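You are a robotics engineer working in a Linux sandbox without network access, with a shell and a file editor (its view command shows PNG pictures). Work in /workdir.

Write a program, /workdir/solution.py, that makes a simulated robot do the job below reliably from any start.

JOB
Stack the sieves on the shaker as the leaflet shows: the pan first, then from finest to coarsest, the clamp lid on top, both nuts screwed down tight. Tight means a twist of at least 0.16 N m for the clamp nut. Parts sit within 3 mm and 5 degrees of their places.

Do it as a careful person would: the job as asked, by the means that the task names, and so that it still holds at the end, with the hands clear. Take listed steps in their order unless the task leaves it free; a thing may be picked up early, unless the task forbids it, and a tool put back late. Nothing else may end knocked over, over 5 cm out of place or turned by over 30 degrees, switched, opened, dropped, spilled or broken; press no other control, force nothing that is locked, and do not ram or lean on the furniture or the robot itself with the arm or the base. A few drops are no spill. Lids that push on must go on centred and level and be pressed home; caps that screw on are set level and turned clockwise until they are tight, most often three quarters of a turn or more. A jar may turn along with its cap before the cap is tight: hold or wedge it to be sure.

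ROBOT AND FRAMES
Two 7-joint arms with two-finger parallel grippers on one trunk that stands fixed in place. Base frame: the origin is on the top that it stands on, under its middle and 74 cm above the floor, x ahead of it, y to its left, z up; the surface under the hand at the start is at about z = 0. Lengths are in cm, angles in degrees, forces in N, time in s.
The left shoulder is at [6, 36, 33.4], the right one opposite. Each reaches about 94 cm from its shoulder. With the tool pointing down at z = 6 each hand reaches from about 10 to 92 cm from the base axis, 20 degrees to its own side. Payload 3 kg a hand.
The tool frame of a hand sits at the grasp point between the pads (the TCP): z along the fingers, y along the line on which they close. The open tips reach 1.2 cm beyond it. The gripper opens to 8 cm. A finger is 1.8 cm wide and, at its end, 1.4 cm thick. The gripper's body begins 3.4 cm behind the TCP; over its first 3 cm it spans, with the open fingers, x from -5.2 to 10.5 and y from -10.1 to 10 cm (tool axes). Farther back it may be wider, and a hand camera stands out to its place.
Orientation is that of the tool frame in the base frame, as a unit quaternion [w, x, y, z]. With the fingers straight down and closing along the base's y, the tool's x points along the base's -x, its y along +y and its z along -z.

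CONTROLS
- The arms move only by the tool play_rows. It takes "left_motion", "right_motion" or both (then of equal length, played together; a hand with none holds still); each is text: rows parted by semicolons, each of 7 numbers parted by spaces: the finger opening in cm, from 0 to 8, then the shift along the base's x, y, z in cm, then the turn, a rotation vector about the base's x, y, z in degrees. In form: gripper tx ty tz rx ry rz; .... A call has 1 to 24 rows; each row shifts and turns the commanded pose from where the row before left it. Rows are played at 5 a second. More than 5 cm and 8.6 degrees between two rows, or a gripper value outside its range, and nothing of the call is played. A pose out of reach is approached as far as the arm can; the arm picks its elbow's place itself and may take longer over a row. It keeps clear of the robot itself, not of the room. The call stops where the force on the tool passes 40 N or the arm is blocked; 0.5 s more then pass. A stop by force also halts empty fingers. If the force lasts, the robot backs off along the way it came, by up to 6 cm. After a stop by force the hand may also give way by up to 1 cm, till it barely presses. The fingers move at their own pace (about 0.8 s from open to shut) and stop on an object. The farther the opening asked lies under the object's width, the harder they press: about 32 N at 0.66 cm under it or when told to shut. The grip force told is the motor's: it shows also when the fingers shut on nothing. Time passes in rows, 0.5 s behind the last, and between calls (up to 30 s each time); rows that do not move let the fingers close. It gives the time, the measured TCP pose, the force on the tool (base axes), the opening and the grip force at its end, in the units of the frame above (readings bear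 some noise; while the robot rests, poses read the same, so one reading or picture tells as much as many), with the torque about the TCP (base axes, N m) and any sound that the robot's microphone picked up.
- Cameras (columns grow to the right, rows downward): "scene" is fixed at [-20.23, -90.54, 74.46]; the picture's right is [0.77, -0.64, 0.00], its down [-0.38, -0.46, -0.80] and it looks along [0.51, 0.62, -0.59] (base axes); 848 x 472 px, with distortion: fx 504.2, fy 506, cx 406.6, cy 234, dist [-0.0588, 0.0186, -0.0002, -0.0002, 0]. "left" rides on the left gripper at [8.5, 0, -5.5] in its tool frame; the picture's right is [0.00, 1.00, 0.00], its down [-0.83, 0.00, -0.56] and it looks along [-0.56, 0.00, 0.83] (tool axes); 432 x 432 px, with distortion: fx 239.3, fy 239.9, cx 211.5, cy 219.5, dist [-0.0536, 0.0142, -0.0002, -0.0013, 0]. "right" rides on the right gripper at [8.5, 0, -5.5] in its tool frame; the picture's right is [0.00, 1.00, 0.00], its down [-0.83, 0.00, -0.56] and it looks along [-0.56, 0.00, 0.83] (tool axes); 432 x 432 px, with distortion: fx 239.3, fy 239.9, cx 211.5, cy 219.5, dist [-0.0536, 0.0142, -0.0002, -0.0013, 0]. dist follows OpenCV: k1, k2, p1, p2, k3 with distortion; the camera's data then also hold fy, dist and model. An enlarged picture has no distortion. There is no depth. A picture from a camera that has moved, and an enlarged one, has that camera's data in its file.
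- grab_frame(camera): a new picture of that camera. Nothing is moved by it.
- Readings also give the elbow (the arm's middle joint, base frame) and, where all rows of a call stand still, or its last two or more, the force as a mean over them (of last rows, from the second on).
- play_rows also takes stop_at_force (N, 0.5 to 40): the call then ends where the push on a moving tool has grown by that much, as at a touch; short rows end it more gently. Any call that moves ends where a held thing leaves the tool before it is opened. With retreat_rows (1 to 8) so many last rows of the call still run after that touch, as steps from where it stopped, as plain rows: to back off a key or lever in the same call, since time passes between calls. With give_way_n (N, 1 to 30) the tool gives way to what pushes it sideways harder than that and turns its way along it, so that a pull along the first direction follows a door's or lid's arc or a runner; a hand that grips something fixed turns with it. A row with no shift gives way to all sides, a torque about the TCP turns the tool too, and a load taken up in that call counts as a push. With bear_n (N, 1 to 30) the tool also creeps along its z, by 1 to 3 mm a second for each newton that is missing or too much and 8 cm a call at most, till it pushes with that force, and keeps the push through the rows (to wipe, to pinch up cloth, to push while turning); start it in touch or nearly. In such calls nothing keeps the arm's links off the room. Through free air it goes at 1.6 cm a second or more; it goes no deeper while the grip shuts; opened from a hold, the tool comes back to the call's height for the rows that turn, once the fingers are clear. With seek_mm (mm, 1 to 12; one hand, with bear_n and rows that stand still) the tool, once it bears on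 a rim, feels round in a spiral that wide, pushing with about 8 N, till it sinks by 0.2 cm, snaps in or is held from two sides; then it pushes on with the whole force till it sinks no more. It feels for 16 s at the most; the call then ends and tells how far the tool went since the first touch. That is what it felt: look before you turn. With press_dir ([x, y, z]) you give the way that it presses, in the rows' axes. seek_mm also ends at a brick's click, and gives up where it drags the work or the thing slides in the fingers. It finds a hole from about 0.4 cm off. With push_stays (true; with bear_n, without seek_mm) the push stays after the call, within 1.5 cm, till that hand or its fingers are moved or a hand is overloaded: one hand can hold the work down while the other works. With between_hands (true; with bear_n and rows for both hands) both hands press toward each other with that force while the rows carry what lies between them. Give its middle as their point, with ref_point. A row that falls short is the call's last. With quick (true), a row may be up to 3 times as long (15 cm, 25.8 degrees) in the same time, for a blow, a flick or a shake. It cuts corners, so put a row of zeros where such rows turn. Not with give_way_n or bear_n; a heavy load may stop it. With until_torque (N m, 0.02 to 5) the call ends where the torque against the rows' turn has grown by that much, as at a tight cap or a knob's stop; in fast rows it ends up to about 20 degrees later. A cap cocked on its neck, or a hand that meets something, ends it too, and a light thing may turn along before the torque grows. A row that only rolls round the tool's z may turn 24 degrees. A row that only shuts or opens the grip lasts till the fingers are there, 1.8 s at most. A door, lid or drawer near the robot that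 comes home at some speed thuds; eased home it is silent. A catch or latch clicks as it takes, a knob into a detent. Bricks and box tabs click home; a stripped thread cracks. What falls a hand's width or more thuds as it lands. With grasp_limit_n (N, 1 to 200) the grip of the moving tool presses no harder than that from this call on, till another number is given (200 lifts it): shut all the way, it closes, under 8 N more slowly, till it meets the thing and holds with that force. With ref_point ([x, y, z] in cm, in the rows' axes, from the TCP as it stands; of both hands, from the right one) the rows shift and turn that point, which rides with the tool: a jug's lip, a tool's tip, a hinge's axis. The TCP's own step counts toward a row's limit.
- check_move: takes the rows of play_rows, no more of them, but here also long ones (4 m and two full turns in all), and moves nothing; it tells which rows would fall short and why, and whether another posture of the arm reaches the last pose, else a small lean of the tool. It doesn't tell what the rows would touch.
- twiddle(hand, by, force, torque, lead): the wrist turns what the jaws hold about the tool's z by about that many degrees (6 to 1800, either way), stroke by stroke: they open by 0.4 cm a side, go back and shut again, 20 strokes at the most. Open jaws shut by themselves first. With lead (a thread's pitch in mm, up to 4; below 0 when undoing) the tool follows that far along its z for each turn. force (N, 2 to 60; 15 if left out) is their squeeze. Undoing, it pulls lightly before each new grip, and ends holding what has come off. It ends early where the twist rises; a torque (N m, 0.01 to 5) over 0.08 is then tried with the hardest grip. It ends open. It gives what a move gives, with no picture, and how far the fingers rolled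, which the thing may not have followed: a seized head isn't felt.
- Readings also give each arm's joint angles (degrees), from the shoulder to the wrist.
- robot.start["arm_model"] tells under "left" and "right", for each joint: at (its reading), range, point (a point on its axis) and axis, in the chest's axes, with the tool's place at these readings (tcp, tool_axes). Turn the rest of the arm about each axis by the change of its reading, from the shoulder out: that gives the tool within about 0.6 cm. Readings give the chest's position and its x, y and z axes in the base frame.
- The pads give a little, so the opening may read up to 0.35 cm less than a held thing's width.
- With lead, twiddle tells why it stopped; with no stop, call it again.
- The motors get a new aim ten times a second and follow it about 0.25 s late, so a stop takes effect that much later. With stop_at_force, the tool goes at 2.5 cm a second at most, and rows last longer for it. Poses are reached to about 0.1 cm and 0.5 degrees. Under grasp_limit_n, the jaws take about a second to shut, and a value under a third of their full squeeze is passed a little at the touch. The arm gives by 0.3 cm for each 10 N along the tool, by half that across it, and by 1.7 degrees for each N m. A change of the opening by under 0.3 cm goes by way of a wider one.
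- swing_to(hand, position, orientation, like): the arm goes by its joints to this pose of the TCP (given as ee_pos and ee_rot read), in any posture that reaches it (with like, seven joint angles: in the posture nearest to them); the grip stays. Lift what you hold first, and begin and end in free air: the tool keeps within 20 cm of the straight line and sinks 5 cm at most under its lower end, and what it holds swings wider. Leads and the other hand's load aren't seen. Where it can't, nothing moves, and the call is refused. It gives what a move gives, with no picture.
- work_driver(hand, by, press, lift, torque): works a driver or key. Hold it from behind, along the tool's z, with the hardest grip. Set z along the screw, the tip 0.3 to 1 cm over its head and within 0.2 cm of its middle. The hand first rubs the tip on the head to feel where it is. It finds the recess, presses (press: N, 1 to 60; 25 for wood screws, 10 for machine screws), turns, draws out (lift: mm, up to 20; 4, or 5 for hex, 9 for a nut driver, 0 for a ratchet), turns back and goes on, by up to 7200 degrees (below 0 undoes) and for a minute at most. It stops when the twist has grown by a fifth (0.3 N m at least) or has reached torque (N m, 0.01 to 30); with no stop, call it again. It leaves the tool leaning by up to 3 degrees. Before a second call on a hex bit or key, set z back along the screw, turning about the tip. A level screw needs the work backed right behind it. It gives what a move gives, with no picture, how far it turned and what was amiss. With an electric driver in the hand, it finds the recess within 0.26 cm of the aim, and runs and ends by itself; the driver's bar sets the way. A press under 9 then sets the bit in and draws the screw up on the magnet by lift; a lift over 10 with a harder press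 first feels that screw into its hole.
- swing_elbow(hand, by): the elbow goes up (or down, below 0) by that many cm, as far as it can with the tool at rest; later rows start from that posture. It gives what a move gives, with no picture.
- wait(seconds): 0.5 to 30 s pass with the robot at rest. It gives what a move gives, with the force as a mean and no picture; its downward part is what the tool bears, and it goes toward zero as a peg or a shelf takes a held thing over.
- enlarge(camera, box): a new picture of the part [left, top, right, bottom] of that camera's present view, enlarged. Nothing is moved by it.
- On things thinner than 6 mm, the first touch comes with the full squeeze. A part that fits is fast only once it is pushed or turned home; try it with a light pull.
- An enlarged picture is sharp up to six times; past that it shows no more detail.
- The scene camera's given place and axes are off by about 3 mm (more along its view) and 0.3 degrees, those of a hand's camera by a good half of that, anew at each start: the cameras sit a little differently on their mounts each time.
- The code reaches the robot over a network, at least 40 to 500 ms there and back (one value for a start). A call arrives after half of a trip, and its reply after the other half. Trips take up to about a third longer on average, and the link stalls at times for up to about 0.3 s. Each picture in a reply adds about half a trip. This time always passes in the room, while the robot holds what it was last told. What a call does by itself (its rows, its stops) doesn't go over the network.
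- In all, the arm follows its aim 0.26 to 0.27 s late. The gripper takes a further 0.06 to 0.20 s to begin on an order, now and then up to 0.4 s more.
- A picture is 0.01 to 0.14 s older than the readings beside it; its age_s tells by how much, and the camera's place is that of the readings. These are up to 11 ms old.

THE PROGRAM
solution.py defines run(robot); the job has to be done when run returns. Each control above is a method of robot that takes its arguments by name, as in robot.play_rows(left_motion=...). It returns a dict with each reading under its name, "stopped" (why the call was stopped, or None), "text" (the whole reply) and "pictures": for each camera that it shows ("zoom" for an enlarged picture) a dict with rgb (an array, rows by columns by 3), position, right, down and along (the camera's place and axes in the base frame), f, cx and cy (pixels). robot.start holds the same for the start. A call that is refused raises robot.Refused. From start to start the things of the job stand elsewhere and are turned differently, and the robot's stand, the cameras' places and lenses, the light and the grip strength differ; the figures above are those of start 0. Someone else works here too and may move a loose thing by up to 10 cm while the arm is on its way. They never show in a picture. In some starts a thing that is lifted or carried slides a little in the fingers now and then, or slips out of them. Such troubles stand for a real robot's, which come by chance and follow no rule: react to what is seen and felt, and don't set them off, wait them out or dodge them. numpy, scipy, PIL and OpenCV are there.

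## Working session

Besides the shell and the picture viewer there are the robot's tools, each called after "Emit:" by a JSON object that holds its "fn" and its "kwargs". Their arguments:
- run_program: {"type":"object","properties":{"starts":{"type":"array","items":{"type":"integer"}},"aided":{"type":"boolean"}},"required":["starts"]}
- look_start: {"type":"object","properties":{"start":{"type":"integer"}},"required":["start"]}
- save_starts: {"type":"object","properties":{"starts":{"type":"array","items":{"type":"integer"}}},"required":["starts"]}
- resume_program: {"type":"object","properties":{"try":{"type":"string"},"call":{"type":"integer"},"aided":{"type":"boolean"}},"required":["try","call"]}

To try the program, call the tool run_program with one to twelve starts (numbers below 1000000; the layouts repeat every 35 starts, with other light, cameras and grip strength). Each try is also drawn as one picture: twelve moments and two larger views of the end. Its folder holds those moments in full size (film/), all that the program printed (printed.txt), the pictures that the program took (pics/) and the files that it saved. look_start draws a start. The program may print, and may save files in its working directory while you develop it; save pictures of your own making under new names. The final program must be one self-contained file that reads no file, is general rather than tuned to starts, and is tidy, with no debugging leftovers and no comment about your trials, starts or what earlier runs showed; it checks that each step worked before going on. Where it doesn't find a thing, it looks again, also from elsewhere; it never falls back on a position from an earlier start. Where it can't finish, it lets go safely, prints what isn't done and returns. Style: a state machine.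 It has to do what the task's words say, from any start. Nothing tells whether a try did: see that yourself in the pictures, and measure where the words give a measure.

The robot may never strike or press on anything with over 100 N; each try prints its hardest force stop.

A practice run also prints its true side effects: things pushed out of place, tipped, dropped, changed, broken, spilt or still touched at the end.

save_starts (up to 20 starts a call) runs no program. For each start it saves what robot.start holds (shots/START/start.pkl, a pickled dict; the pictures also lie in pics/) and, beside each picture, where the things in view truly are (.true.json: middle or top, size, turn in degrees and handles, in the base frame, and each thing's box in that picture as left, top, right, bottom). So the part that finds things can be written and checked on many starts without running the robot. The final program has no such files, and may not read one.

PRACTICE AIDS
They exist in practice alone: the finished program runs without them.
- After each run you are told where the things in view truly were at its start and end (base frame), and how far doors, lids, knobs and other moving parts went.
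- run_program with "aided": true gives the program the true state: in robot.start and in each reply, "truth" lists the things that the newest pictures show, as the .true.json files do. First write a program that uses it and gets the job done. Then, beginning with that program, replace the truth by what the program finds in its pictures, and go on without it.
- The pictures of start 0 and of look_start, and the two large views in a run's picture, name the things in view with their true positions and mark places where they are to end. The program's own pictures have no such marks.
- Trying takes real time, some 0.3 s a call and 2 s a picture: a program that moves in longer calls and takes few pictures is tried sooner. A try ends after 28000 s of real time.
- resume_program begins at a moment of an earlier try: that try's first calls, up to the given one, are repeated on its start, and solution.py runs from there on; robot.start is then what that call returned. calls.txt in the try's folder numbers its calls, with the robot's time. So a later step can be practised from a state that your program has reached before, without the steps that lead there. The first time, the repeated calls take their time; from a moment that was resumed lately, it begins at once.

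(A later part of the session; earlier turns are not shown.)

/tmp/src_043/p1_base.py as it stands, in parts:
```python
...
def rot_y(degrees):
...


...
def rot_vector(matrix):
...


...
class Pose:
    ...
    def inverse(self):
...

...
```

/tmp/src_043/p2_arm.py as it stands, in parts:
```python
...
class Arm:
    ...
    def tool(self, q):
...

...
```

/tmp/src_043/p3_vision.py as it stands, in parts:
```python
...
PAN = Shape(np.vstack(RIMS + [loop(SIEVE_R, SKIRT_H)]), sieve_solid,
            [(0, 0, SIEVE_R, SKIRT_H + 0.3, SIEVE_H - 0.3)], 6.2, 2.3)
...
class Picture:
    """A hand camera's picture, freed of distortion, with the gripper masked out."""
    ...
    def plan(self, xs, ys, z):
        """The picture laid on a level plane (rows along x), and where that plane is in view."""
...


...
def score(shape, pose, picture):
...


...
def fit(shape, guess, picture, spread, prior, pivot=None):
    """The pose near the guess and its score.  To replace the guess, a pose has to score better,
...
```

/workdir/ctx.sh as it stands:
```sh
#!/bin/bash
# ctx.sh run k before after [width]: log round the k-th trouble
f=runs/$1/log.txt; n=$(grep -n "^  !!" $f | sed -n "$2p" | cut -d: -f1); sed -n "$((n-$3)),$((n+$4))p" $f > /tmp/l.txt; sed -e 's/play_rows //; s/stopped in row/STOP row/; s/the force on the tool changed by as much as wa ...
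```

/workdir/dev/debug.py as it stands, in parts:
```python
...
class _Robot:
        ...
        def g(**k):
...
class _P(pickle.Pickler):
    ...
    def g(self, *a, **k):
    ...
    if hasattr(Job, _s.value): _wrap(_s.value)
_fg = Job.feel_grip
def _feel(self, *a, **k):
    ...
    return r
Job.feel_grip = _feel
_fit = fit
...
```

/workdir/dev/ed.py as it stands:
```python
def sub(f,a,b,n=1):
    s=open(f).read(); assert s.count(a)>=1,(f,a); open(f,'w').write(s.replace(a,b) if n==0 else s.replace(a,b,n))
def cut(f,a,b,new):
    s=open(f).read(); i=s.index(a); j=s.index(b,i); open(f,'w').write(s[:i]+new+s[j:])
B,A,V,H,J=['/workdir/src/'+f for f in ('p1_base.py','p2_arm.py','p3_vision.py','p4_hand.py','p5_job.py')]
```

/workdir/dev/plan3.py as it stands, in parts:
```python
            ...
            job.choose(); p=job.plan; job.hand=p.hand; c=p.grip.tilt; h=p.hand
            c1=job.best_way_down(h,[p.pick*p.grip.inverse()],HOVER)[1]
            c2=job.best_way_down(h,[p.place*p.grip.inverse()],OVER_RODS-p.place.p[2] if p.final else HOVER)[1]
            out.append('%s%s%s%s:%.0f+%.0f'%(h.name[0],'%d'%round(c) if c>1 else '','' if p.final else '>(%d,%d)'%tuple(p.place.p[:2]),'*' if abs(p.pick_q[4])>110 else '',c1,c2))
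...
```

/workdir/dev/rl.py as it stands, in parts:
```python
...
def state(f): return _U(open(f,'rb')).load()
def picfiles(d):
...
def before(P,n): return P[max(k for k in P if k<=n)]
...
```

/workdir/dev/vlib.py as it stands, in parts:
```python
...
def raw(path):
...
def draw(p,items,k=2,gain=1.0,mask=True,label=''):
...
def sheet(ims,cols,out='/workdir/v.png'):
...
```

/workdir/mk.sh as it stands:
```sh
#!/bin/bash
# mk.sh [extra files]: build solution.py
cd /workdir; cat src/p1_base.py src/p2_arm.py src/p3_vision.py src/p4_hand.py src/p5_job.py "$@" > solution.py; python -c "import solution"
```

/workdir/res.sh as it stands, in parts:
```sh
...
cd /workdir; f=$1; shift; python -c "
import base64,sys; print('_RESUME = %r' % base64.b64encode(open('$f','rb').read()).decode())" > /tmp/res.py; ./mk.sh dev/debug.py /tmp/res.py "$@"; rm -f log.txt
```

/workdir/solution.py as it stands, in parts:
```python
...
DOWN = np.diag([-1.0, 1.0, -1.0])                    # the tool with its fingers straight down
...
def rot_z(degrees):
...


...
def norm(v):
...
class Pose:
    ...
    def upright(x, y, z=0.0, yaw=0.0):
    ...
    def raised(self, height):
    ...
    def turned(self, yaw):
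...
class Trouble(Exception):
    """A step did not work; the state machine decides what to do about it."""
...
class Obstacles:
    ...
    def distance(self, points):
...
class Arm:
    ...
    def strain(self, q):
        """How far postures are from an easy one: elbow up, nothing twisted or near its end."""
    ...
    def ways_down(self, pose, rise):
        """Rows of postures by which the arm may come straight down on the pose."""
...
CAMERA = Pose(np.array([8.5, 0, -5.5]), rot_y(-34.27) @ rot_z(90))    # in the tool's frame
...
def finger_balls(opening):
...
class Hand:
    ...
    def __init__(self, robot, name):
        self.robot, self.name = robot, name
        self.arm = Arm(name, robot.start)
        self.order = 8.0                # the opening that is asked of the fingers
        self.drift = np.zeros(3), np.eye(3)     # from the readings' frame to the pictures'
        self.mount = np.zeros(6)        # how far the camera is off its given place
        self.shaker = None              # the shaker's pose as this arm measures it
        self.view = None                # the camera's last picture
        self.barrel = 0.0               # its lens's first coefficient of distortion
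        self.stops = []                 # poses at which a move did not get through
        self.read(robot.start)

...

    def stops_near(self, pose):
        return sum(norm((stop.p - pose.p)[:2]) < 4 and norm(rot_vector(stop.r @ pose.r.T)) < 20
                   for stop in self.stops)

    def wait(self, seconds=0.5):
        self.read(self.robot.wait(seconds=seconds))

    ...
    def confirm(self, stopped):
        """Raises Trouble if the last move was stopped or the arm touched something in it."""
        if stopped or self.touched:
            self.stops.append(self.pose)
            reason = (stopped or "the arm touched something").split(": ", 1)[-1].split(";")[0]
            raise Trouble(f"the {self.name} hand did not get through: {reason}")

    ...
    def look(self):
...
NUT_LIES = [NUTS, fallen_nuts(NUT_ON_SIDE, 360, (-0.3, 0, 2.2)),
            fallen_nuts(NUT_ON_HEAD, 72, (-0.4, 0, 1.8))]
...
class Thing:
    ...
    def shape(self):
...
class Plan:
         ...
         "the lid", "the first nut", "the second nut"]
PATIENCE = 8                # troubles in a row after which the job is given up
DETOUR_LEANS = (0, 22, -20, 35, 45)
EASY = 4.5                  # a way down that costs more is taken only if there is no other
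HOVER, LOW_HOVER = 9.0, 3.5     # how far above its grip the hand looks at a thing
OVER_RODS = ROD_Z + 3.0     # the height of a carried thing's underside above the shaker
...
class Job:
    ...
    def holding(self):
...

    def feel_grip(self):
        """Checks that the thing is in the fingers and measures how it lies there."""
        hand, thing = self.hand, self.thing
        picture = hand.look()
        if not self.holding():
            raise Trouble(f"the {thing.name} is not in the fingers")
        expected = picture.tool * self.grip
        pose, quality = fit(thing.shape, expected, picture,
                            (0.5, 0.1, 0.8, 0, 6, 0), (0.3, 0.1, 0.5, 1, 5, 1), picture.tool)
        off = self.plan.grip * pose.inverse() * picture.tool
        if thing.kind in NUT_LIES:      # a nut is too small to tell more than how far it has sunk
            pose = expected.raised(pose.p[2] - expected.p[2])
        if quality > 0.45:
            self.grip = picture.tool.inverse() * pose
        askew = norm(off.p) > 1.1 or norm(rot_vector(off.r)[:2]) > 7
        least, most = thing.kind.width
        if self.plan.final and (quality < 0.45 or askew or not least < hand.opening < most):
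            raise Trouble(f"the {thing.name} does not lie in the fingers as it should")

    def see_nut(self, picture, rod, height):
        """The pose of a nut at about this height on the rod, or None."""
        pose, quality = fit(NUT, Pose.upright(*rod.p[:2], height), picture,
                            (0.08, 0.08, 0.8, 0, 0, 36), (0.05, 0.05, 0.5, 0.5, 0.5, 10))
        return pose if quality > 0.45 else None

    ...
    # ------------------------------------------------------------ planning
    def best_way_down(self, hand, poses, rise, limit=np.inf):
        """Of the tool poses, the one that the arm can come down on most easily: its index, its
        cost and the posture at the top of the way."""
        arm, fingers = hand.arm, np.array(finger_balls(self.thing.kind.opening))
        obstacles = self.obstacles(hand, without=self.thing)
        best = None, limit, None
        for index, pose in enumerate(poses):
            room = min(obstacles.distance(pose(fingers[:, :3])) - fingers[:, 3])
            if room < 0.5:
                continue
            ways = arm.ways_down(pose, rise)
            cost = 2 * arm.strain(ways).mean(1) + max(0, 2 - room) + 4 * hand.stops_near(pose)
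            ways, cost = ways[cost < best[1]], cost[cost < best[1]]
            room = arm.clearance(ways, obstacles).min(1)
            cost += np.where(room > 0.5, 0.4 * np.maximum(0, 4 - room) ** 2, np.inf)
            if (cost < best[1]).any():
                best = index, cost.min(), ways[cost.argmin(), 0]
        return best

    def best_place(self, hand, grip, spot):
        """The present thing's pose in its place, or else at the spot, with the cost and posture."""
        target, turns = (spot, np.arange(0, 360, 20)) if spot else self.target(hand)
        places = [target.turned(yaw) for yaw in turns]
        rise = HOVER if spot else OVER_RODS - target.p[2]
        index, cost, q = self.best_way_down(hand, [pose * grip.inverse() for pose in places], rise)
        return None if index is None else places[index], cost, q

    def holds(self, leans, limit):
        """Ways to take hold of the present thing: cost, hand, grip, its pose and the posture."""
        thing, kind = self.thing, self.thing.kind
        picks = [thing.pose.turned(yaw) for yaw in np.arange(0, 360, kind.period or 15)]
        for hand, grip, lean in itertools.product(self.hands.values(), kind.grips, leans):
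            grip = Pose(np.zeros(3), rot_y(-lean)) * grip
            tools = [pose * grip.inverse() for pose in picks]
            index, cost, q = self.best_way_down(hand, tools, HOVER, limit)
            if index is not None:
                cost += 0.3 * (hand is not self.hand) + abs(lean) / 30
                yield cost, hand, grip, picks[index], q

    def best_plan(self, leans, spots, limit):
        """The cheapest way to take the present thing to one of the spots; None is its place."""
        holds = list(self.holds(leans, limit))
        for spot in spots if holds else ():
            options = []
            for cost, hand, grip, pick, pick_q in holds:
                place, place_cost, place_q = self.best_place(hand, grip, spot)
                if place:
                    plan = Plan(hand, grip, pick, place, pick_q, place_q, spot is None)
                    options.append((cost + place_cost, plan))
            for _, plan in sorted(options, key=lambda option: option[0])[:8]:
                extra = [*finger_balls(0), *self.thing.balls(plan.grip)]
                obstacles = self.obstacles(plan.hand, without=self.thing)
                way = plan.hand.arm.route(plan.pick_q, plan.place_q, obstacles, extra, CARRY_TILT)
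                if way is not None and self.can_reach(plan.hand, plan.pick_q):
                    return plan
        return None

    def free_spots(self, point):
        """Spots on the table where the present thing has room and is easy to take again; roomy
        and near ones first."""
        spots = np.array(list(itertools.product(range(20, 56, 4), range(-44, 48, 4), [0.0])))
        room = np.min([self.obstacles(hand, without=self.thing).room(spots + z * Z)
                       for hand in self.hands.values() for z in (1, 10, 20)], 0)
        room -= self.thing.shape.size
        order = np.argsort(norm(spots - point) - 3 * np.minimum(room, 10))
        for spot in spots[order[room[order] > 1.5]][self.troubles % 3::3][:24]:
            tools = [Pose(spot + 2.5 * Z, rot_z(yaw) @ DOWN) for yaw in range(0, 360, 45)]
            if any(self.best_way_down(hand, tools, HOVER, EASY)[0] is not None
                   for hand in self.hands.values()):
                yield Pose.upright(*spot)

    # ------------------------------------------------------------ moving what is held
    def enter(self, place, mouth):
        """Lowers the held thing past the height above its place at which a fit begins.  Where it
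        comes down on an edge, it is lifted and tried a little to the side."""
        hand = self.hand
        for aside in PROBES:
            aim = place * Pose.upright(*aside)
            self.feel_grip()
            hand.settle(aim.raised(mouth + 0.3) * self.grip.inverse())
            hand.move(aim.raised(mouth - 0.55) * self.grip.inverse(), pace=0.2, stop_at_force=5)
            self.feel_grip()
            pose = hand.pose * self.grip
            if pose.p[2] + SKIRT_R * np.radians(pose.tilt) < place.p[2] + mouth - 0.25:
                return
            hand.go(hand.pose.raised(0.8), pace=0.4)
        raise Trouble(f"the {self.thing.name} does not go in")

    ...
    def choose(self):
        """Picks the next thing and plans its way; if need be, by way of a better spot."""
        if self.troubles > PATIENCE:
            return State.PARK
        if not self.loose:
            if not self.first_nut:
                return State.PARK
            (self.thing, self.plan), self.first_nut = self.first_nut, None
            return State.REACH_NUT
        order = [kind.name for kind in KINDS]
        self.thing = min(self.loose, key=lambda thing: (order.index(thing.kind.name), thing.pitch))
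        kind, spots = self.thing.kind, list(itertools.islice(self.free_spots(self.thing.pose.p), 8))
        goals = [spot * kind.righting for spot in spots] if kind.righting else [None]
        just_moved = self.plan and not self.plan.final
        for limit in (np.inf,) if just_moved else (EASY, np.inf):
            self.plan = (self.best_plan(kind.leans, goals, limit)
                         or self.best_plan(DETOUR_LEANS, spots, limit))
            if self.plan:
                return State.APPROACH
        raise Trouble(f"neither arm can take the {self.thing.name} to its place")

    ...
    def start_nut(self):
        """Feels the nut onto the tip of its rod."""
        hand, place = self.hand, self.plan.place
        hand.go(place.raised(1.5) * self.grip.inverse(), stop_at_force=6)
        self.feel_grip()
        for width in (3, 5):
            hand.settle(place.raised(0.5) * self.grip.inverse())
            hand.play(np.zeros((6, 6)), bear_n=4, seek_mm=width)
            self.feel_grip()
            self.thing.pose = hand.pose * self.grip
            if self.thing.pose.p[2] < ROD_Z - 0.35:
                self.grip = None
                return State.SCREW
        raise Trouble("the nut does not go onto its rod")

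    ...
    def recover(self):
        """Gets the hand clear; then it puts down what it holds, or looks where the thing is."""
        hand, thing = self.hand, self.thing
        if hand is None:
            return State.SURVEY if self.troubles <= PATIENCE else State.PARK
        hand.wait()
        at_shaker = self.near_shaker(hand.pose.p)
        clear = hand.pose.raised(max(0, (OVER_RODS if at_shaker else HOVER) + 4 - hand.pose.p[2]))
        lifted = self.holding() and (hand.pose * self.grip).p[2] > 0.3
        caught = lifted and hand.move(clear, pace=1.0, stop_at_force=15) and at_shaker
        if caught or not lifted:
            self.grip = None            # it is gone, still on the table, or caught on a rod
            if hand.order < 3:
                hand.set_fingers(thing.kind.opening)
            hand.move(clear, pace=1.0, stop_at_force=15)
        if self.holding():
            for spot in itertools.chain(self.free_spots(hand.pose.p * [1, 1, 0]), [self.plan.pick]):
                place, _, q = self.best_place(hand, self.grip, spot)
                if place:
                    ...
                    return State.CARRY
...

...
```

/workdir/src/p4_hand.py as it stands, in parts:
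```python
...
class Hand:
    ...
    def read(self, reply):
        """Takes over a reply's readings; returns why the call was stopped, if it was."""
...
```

```bash
cd /workdir && python - <<'E'
import re,glob,numpy as np,collections
D=collections.defaultdict(list)
for f in sorted(glob.glob('runs/04[123]*/log.txt')):
    st=None;k=0
    for l in open(f):
        m=re.match('([A-Z_]+) begins',l)
        if m: st=m.group(1);k=0
        m=re.match(r'  fit (feel_grip|aim|see_nut|see_seated) (\w+) \[.*\] moved \[(.*)\] tilt ([\d.]+) yaw \S+ q (-?[\d.]+)',l)
        if m:
            k+=1; D[(st,m.group(1),m.group(2),min(k,2) if st in('GRASP','START_NUT') else 0)].append((float(m.group(5)),f[5:-8]))
for k,v in sorted(D.items()):
    v.sort(); q=np.array([a for a,b in v]); print(*k,len(v),np.percentile(q,[5,25,50]).round(2),' '.join('%.2f:%s'%(a,b[2]+'/'+b[9:]) for a,b in v[:5] if a<0.56))
E
sed -n '250,290p' src/p3_vision.py
```

```text
APPROACH aim LID 0 37 [0.85 0.87 0.88] 
APPROACH aim NUT 0 89 [0.61 0.7  0.74] 
APPROACH aim PAN 0 39 [0.66 0.7  0.74] 
APPROACH aim SIEVE 0 172 [0.73 0.8  0.84] 0.15:3/36
CARRY feel_grip LID 0 35 [0.74 0.78 0.79] 
CARRY feel_grip NUT 0 87 [0.78 0.81 0.83] 0.34:1/29 0.36:1/29
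CARRY feel_grip PAN 0 38 [0.6  0.68 0.75] 0.51:1/31 0.51:3/60
CARRY feel_grip SIEVE 0 155 [0.64 0.71 0.76] 
CHECK see_nut NUT 0 105 [0.64 0.69 0.75] 
CHECK see_seated LID 0 35 [0.6  0.64 0.66] 
CHECK see_seated PAN 0 36 [0.77 0.82 0.85] 
CHECK see_seated SIEVE 0 140 [0.72 0.78 0.81] 
GRASP aim LID 1 37 [0.64 0.85 0.88] -0.01:1/3 0.04:1/33
GRASP aim NUT 1 89 [0.59 0.65 0.7 ] 0.33:3/60 0.36:3/60
GRASP aim PAN 1 39 [0.68 0.71 0.75] 
GRASP aim SIEVE 1 162 [0.7  0.76 0.81] -0.12:1/29 -0.05:3/64 -0.03:2/39 0.04:1/30
GRASP feel_grip LID 2 70 [0.79 0.83 0.86] 
GRASP feel_grip NUT 2 173 [0.59 0.7  0.78] 0.00:3/60 0.51:1/29 0.53:1/3 0.54:3/72 0.55:3/72
GRASP feel_grip PAN 2 76 [0.7  0.77 0.81] 
GRASP feel_grip SIEVE 2 308 [0.69 0.77 0.81] 0.54:1/3
REACH_NUT see_nut NUT 0 36 [0.68 0.74 0.77] 
REVIEW see_nut NUT 0 1 [0.76 0.76 0.76] 
SCREW see_nut NUT 0 245 [0.63 0.68 0.71] 
SEAT feel_grip LID 0 129 [0.63 0.74 0.79] 0.53:3/74 0.55:1/34
SEAT feel_grip PAN 0 84 [0.61 0.69 0.74] 0.31:3/60
SEAT feel_grip SIEVE 0 321 [0.61 0.69 0.75] 0.51:1/18
START_NUT feel_grip NUT 1 71 [0.72 0.78 0.82] 0.53:3/75
START_NUT feel_grip NUT 2 24 [0.55 0.63 0.66] 0.38:3/75 0.54:3/87
def refine(shape, pose, pictures, spread, pivot=None):
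    """Robust least-squares fit of a nearly right pose to the edges in the pictures."""
    pivot = pivot or pose
    held, total, prior = pivot.inverse() * pose, np.zeros(6), np.diag(1 / np.square(spread))
    for reach in (0.2, 0.12, 0.07, 0.05):
        offsets, weights, slopes = map(np.concatenate, zip(*(
            edge_equations(shape, pivot * held, picture, reach, pivot) for picture in pictures)))
        step = np.zeros(6)
        for soft in np.array([100, 40, 20, 20]) * reach:
            weighted = slopes.T * weights / (2 + 2 * ((offsets - slopes @ step) / soft) ** 2) ** 2
            step = np.linalg.solve(weighted @ slopes + prior, weighted @ offsets - prior @ total)
        pivot, total = pivot.nudged(step), total + step
    return pivot * held


def fit(shape, guess, picture, spread, prior, pivot=None):
    """The pose near the guess and its score.  To replace the guess, a pose has to score better,
    and clearly so if it comes from a search."""
    poses = [guess] + [refine(shape, pose, [picture], prior, pivot)
                       for pose in (guess, search(shape, guess, picture, spread, pivot))]
    scores = np.array([score(shape, pose, picture) for pose in poses])
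    best = np.argmax(scores - [0, 0.02, 0.12])
    return poses[best], scores[best]


def at_height(picture, point, z):
    """Where the line of sight through the point meets the level z."""
    ray = point - picture.camera.p
    return picture.camera.p + ray * (z - picture.camera.p[2]) / ray[2]


def locate(shape, guess, picture, reach, turn):
    """The pose of a thing that stands on the table near the guess, and its score."""
    pose, quality = fit(shape, guess, picture, (reach, reach, 0, 0, 0, turn), UPRIGHT)
    x, y, _ = at_height(picture, pose([0, 0, shape.middle]), shape.middle)
    return Pose.upright(x, y, 0, pose.yaw), quality


def calibrate(views, guess):
    """The camera's offset on its mount and the shaker's pose that best explain the views, each
    of them a camera's given pose and the shaker's pose as seen from there."""
```

```bash
cd /workdir && sed -n '/def raw/,$p' dev/vlib.py | head -40; cat > /tmp/v.py <<'E'
exec(open('dev/rl.py').read())
job,_,_=state(glob.glob('runs/043_start60/st_0145*')[0]); h=job.hand
P=picfiles('runs/043_start60'); p=Picture(raw(before(P,145)),h.mount,h.opening)
exp=p.tool*job.grip
for sp in ((0.5,0.1,0.8,0,6,0),(0.7,0.1,1.2,0,12,0),(1,0.3,1.5,3,20,0)):
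    pose,q=fit(PAN,exp,p,sp,(0.3,0.1,0.5,1,5,1),p.tool); g=p.tool.inverse()*pose
    print(q,g.p,rot_vector(g.r@job.plan.grip.r.T),'before',job.grip.p,score(PAN,exp,p))
E
python /tmp/v.py; ./ctx.sh 043_start60 1 0 14 200 | grep "fit\|grip"
```

```text
def raw(path):
    if path.endswith('.png'): path=path[:-4]
    d=json.load(open(path+'.json')); d['rgb']=cv2.imread(path+'.png')[:,:,::-1].copy(); return d
def pic(path,mount=np.zeros(6),opening=8.0):
    p=Picture(raw(path),mount,opening); p.name=path; return p
def draw(p,items,k=2,gain=1.0,mask=True,label=''):
    im=np.clip(((p.image**2-4)/255).clip(0,1)**(1/gain)*255,0,255).astype(np.uint8)[:,:,::-1].copy()
    im=cv2.resize(im,None,fx=k,fy=k,interpolation=cv2.INTER_CUBIC)
    if mask:
        cs,_=cv2.findContours(cv2.resize(p.free,None,fx=k,fy=k,interpolation=cv2.INTER_NEAREST),cv2.RETR_LIST,cv2.CHAIN_APPROX_SIMPLE); cv2.drawContours(im,cs,-1,(255,0,255),1)
    for shape,pose in items:
        pts,_=shape.seen(pose,p)
        for u in p.project(pts): cv2.circle(im,tuple(np.rint(((u+.5)*k-.5)*16).astype(int).tolist()),16,(0,255,0),-1,cv2.LINE_AA,4)
    cv2.putText(im,label,(3,14),0,.5,(0,255,255),1)
    return im
def sheet(ims,cols,out='/workdir/v.png'):
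    ims=list(ims)
    while len(ims)%cols: ims.append(ims[0]*0)
    cv2.imwrite(out,np.vstack([np.hstack(ims[i:i+cols]) for i in range(0,len(ims),cols)]))
0.3103475581630198 [-0.83 -5.11  2.59] [0.18 1.6  0.17] before [-0.92 -5.11  2.48] 0.26649386403561254
0.3103475581630198 [-0.83 -5.11  2.59] [0.18 1.6  0.17] before [-0.92 -5.11  2.48] 0.26649386403561254
0.44655560151777707 [-2.53 -4.65  4.5 ] [ -4.9  -24.78  -0.05] before [-0.92 -5.11  2.48] 0.26649386403561254
 fit feel_grip PAN [ 47.78 -40.21 9.66] moved [-0.27 -0.22 0.65] tilt 7.8 yaw 60 q 0.51
 grip [-0.36 -4.99 2.01] [0.16 7.61 0.12] w 0.27 score 0
```

```bash
cd /workdir && cat > /tmp/v.py <<'E'
exec(open('dev/rl.py').read())
job,_,_=state(glob.glob('runs/043_start60/st_0145*')[0]); h=job.hand
P=picfiles('runs/043_start60'); ims=[]
for n,w in ((141,.42),(145,.37),(153,.27)):
    p=Picture(raw(before(P,n)),h.mount,w); exp=p.tool*job.grip
    best=max((fit(PAN,p.tool*Pose(np.zeros(3),rot_y(a))*job.grip,p,(0.7,0.1,1.2,0,6,0),(0.3,0.1,0.5,1,5,1),p.tool) for a in range(-40,41,10)),key=lambda r:r[1])
    g=p.tool.inverse()*best[0]; print(n,best[1],g.p,rot_vector(g.r@job.plan.grip.r.T))
    ims.append(draw(p,[(PAN,exp)],k=1,gain=1.6,mask=False)[130:,:330])
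sheet([cv2.resize(i,None,fx=1.2,fy=1.2) for i in ims],3)
E
python /tmp/v.py
```

```text
141 0.8613658405743625 [-0.93 -5.1   2.58] [-0.15 -0.28  0.08]
145 0.6047098024673788 [-0.57 -5.09  2.51] [0.1  7.42 0.16]
153 0.6965000680416259 [-0.47 -5.15  2.93] [-0.17 14.23  0.09]
```

View /workdir/v.png

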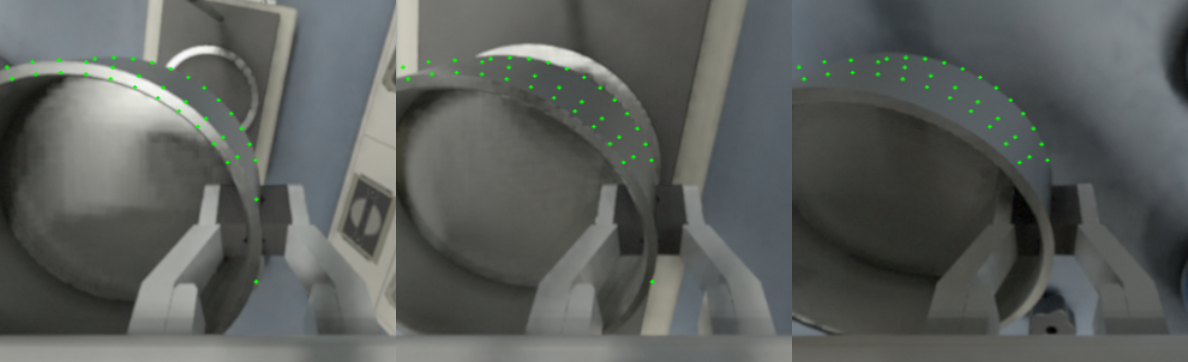

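```bash
cd /workdir && python - <<'E'
exec(open('dev/ed.py').read())
cut(J,'    def feel_grip(self):','    def see_nut(','''    def measure_grip(self):
        """Looks how the thing lies in the fingers; returns whether that is still as planned."""
        hand, thing = self.hand, self.thing
        picture = hand.look()
        if not self.holding():
            raise Trouble(f"the {thing.name} is not in the fingers")
        fits = []
        for turn in (0, 10, -10, 20, -20):          # it may have swivelled between the pads
            guess = picture.tool * Pose(np.zeros(3), rot_y(turn)) * self.grip
            fits.append(fit(thing.shape, guess, picture, (0.5, 0.1, 0.8, 0, 6, 0),
                            (0.3, 0.1, 0.5, 1, 5, 1), picture.tool))
            if fits[-1][1] > 0.55:
                break
        pose, quality = max(fits, key=lambda found: found[1])
        if quality < 0.45:
            return False
        off = self.plan.grip * pose.inverse() * picture.tool
        if thing.kind in NUT_LIES:      # a nut is too small to tell more than how far it has sunk
            expected = picture.tool * self.grip
            pose = expected.raised(pose.p[2] - expected.p[2])
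        self.grip = picture.tool.inverse() * pose
        least, most = thing.kind.width
        return norm(off.p) < 1.1 and norm(rot_vector(off.r)[:2]) < 7 and least < hand.opening < most

    def check_grip(self):
        if not self.measure_grip() and self.plan.final:
            raise Trouble(f"the {self.thing.name} does not lie in the fingers as it should")

''')
sub(J,'''seek_mm=width)
            self.feel_grip()''','''seek_mm=width)
            self.measure_grip()''')
sub(J,'self.feel_grip()','self.check_grip()',0)
cut(J,'    def best_way_down(','            ways, cost = ways[cost','''    def best_way_down(self, hand, poses, rise, limit):
        """Of the tool poses, the one that the arm can come down on most easily and with a good
        view: its index, its cost and the posture at the top of the way."""
        arm, fingers = hand.arm, np.array(finger_balls(self.thing.kind.opening))
        obstacles = self.obstacles(hand, without=self.thing)
        best = None, limit, None
        for index, pose in enumerate(poses):
            room = min(obstacles.distance(pose(fingers[:, :3])) - fingers[:, 3])
            if room < 0.5:
                continue
            sight = np.linspace(pose(CAMERA.p) + LOW_HOVER * Z, pose.p, 12)[:-2]
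            ways = arm.ways_down(pose, rise)
            cost = (2 * arm.strain(ways).mean(1) + max(0, 2 - room) + 2 * hand.setbacks_near(pose)
                    + 2 * max(0, 1.2 - obstacles.room(sight).min()))
''')
cut(J,'    def best_place(','    def holds(','''    def best_place(self, hand, grip, spot, limit):
        """The present thing's pose in its place, or else at the spot, with the cost and posture."""
        if spot:
            target, turns, rise = spot, np.arange(0, 360, 20), HOVER
        else:
            target, turns = self.target(hand)
            rise, limit = OVER_RODS - target.p[2], np.inf
        places = [target.turned(yaw) for yaw in turns]
        tools = [pose * grip.inverse() for pose in places]
        index, cost, q = self.best_way_down(hand, tools, rise, limit)
        return None if index is None else places[index], cost, q

''')
sub(J,'self.best_place(hand, grip, spot)','self.best_place(hand, grip, spot, limit)')
cut(J,'    def free_spots(','    # ------------------------------------------------------------ moving what is held','''    def free_spots(self, point):
        """Some spots on the table where the present thing has room and is easy to take again;
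        roomy and near ones first."""
        spots = np.array(list(itertools.product(range(20, 56, 4), range(-44, 48, 4), [0.0])))
        room = np.min([self.obstacles(hand, without=self.thing).room(spots + z * Z)
                       for hand in self.hands.values() for z in (1, 10, 20)], 0)
        room -= self.thing.shape.size
        order = np.argsort(norm((spots - point)[:, :2]) - 2.5 * np.minimum(room, 8))
        found = []
        for spot in spots[order[room[order] > 1.5]][self.troubles % 3::3]:
            tools = [Pose(spot + 2.5 * Z, rot_z(yaw) @ DOWN) for yaw in range(0, 360, 45)]
            if len(found) < 8 and any(self.best_way_down(hand, tools, HOVER, EFFORTS[0])[0]
                                      is not None for hand in self.hands.values()):
                found.append(Pose.upright(*spot))
        return found

''')
sub(J,'list(itertools.islice(self.free_spots(self.thing.pose.p), 8))','self.free_spots(self.thing.pose.p)')
sub(J,'for limit in (np.inf,) if just_moved else (EASY, np.inf):','for limit in EFFORTS[1:] if just_moved else EFFORTS:')
sub(J,'''EASY = 4.5                  # a way down that costs more is taken only if there is no other
''','''EFFORTS = (4.5, 7, np.inf)  # what a way down may cost; the lowest limit that gives a plan holds
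''')
sub(J,'''PATIENCE = 8                #''','''PATIENCE = 12               #''')
cut(J,'''            for spot in itertools.chain(self.free_spots(hand''','''                if place:
                    self.plan = Plan(hand, self.grip''','''            spots = [*self.free_spots(hand.pose.p), self.plan.pick]
            for limit, spot in itertools.product(EFFORTS, spots):
                place, _, q = self.best_place(hand, self.grip, spot, limit)
''')
sub(J,'''        hand.wait()
        at_shaker''','''        hand.wait()
        hand.setbacks.append(hand.pose)
        at_shaker''')
sub(H,'''        self.stops = []                 # poses at which a move did not get through
''','''        self.setbacks = []              # poses at which something went wrong
''')
cut(H,'    def stops_near(','    def wait(','''    def setbacks_near(self, pose):
        return sum(norm((old.p - pose.p)[:2]) < 4 and norm(rot_vector(old.r @ pose.r.T)) < 20
                   for old in self.setbacks)

''')
sub(H,'''            self.stops.append(self.pose)
''','')
sub('dev/debug.py','_fg = Job.feel_grip','_fg = Job.measure_grip')
sub('dev/debug.py','Job.feel_grip = _feel','Job.measure_grip = _feel')
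sub('dev/plan3.py',"inverse()],HOVER)","inverse()],HOVER,np.inf)")
sub('dev/plan3.py',"if p.final else HOVER)","if p.final else HOVER,np.inf)")
E
./mk.sh; awk 'length>100{print FILENAME": "FNR}' solution.py; time (OMP_NUM_THREADS=1 python dev/plan3.py $(seq 0 17) > /tmp/pa.txt 2>&1 & OMP_NUM_THREADS=1 python dev/plan3.py $(seq 18 34) > /tmp/pb.txt 2>&1; wait); cat /tmp/pa.txt /tmp/pb.txt | cut -c1-150
```

```text
0 l:3+1 r:0+2 r:1+1 r22:3+2 l:0+1 r:1+1 r:1+3
1 r:1+1 l35>(52,44):3+0/l l:0+1 r22:3+3 l:1+1 l:3+1 l22>(44,-8):2+2/r r:1+2
2 l:0+1 l45>(52,44):4+2/l r:0+1 r22:2+3 l22:3+2 l:1+1 r:4+1 r35>(48,-16):3+2/r
3 r:1+1 l35>(20,-4):3+0/l r:0+1 l22*:6+3 l22:0+2 l:1+1 r:1+1 r:1+2
4 r:1+1 l22:3+3 r:0+1 r:4+1 l:0+1 l:1+1 r:1+1 l:2+1
5 l:2+2 r:0+1 l22:2+3 l:0+1 r:1+1 l:2+1
6 l22:1+3 l:1+3 l22:3+3 l22:1+2 l:0+3 r:4+3 r20>(52,-24):4+2/r
7 l:0+1 l:3+1 r:0+1 r:2+2 r22:3+2 l:0+1 r:1+1 r22>(48,-16):2+1/r
8 r:0+4 r:0+2 r22:4+3 r:0+1 r22:3+2 l:0+1 r:1+1 r:2+3
9 r:1+1 l:2+2 l:0+1 r:1+1 l:1+1 l:0+1 r:1+1 r:3+2
10 r:1+1 r22:2+3 r:0+1 l22:4+2 l:0+1 l:0+1 r:3+1 l:3+1
11 l:0+2 l35>(24,-16):3+1/l r:0+1 r22:2+3 l:2+1 l:3+1 l:4+2 r22>(44,-8):5+3/r
12 l35>(32,32):4+1/l r:0+1 r22:2+3 r35>(36,-40):3+0/r l:0+1 l:3+1 r:1+1
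13 r:1+1 l22:3+4 r:0+1 l22:3+2 l22:2+2 l:0+1 r:1+1 r:3+2
14 r:3+1 l:0+2 l:0+1 l:0+1 l:0+1 l35>(48,-4):3+3/r r:2+2
15 r:0+1 l35>(52,-24):4+3/r r:0+1 r22:4+3 l:0+1 l:0+1 l:3+2 r:3+1
16 r:2+1 l22:3+4 l:0+1 r:1+1 l22:2+2 l:2+1 l:1+3 r:1+2
17 l:0+1 l:2+1 l:1+1 r22:1+3 r22:1+2 l:0+1 r:2+1 r:1+1
18 l22:0+3 r:1+1 r22:3+3 l:1+2 l22:1+2 r:1+3 r:1+1
19 r:0+1 l:3+2 l:0+1 r:1+1 r:0+1 l:0+1 r:1+1 r:1+2
20 l:1+1 r:0+1 r:1+2 l:0+1 l:0+1 l35>(48,20):4+2/l r:1+1
21 r:1+1 l22:4+4 l:0+1 l22:3+2 l:0+1 r:3+1 r:3+2
22 l:0+1 l:1+1 r:0+1 r:0+2 l:2+1 r:2+1 r:3+1
23 l22:0+3 l22:1+3 l22:2+3 l:0+2 l22:0+2 r:2+3 r:1+1
24 l:1+1 l35>(20,-12):3+1/l r:0+1 r:1+1 l:2+1 l:1+1 r:1+1 l:3+1
25 l22:1+4 l35>(52,-36):3+4/r l:1+1 l35>(32,32):3+1/r l:3+1 l:1+1 r22>(52,-32):4+2/r l35>(20,-16):8+5/l
26 l:0+1 l22:3+4 r:0+1 r:2+1 l22:1+2 l:1+1 r35>(36,-44):2+2/r r:4+1
27 l:0+1 l:4+1 r:0+1 r:1+1 l:3+1 r22:3+2 r22>(40,-44):2+1/r r:1+1
28 l:0+3 l35>(24,-12):4+1/l l:0+1 l22:4+2 r22:4+2 l:1+1 l:3+4 l22>(36,-12):5+2/r
29 r:0+1 l35>(52,-36):3+4/r l:0+1 l35>(36,-8):4+1/l l:0+1 l:2+1 r:4+1 l:3+1
30 l:0+1 l22:3+4 r:0+1 r:1+1 l22:2+2 l:0+1 r22>(48,-16):4+1/r r:1+1
31 r:0+1 r:0+1 l*:6+1 l:2+1 l:2+1 r20>(36,-8):4+2/r r:4+2
32 r:0+1 l:1+2 l:0+1 l45>(36,40):3+1/l l:0+1 l:0+1 r22>(52,-20):2+1/r r:1+2
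33 r:0+1 l:1+2 l:0+1 l22:2+2 l:2+1 l:1+1 r:1+1 r:2+2
34 l:0+1 l:2+1 r:0+1 r:1+1 r22:3+2 l:0+1 r:3+1 r:2+1
real	3m35.735s
user	7m0.475s
sys	0m0.464s
```

```bash
cd /workdir && ./mk.sh dev/debug.py && rm -f log.txt; rm -rf /tmp/src_044; cp -r src /tmp/src_044
```

```text
(no output)
```

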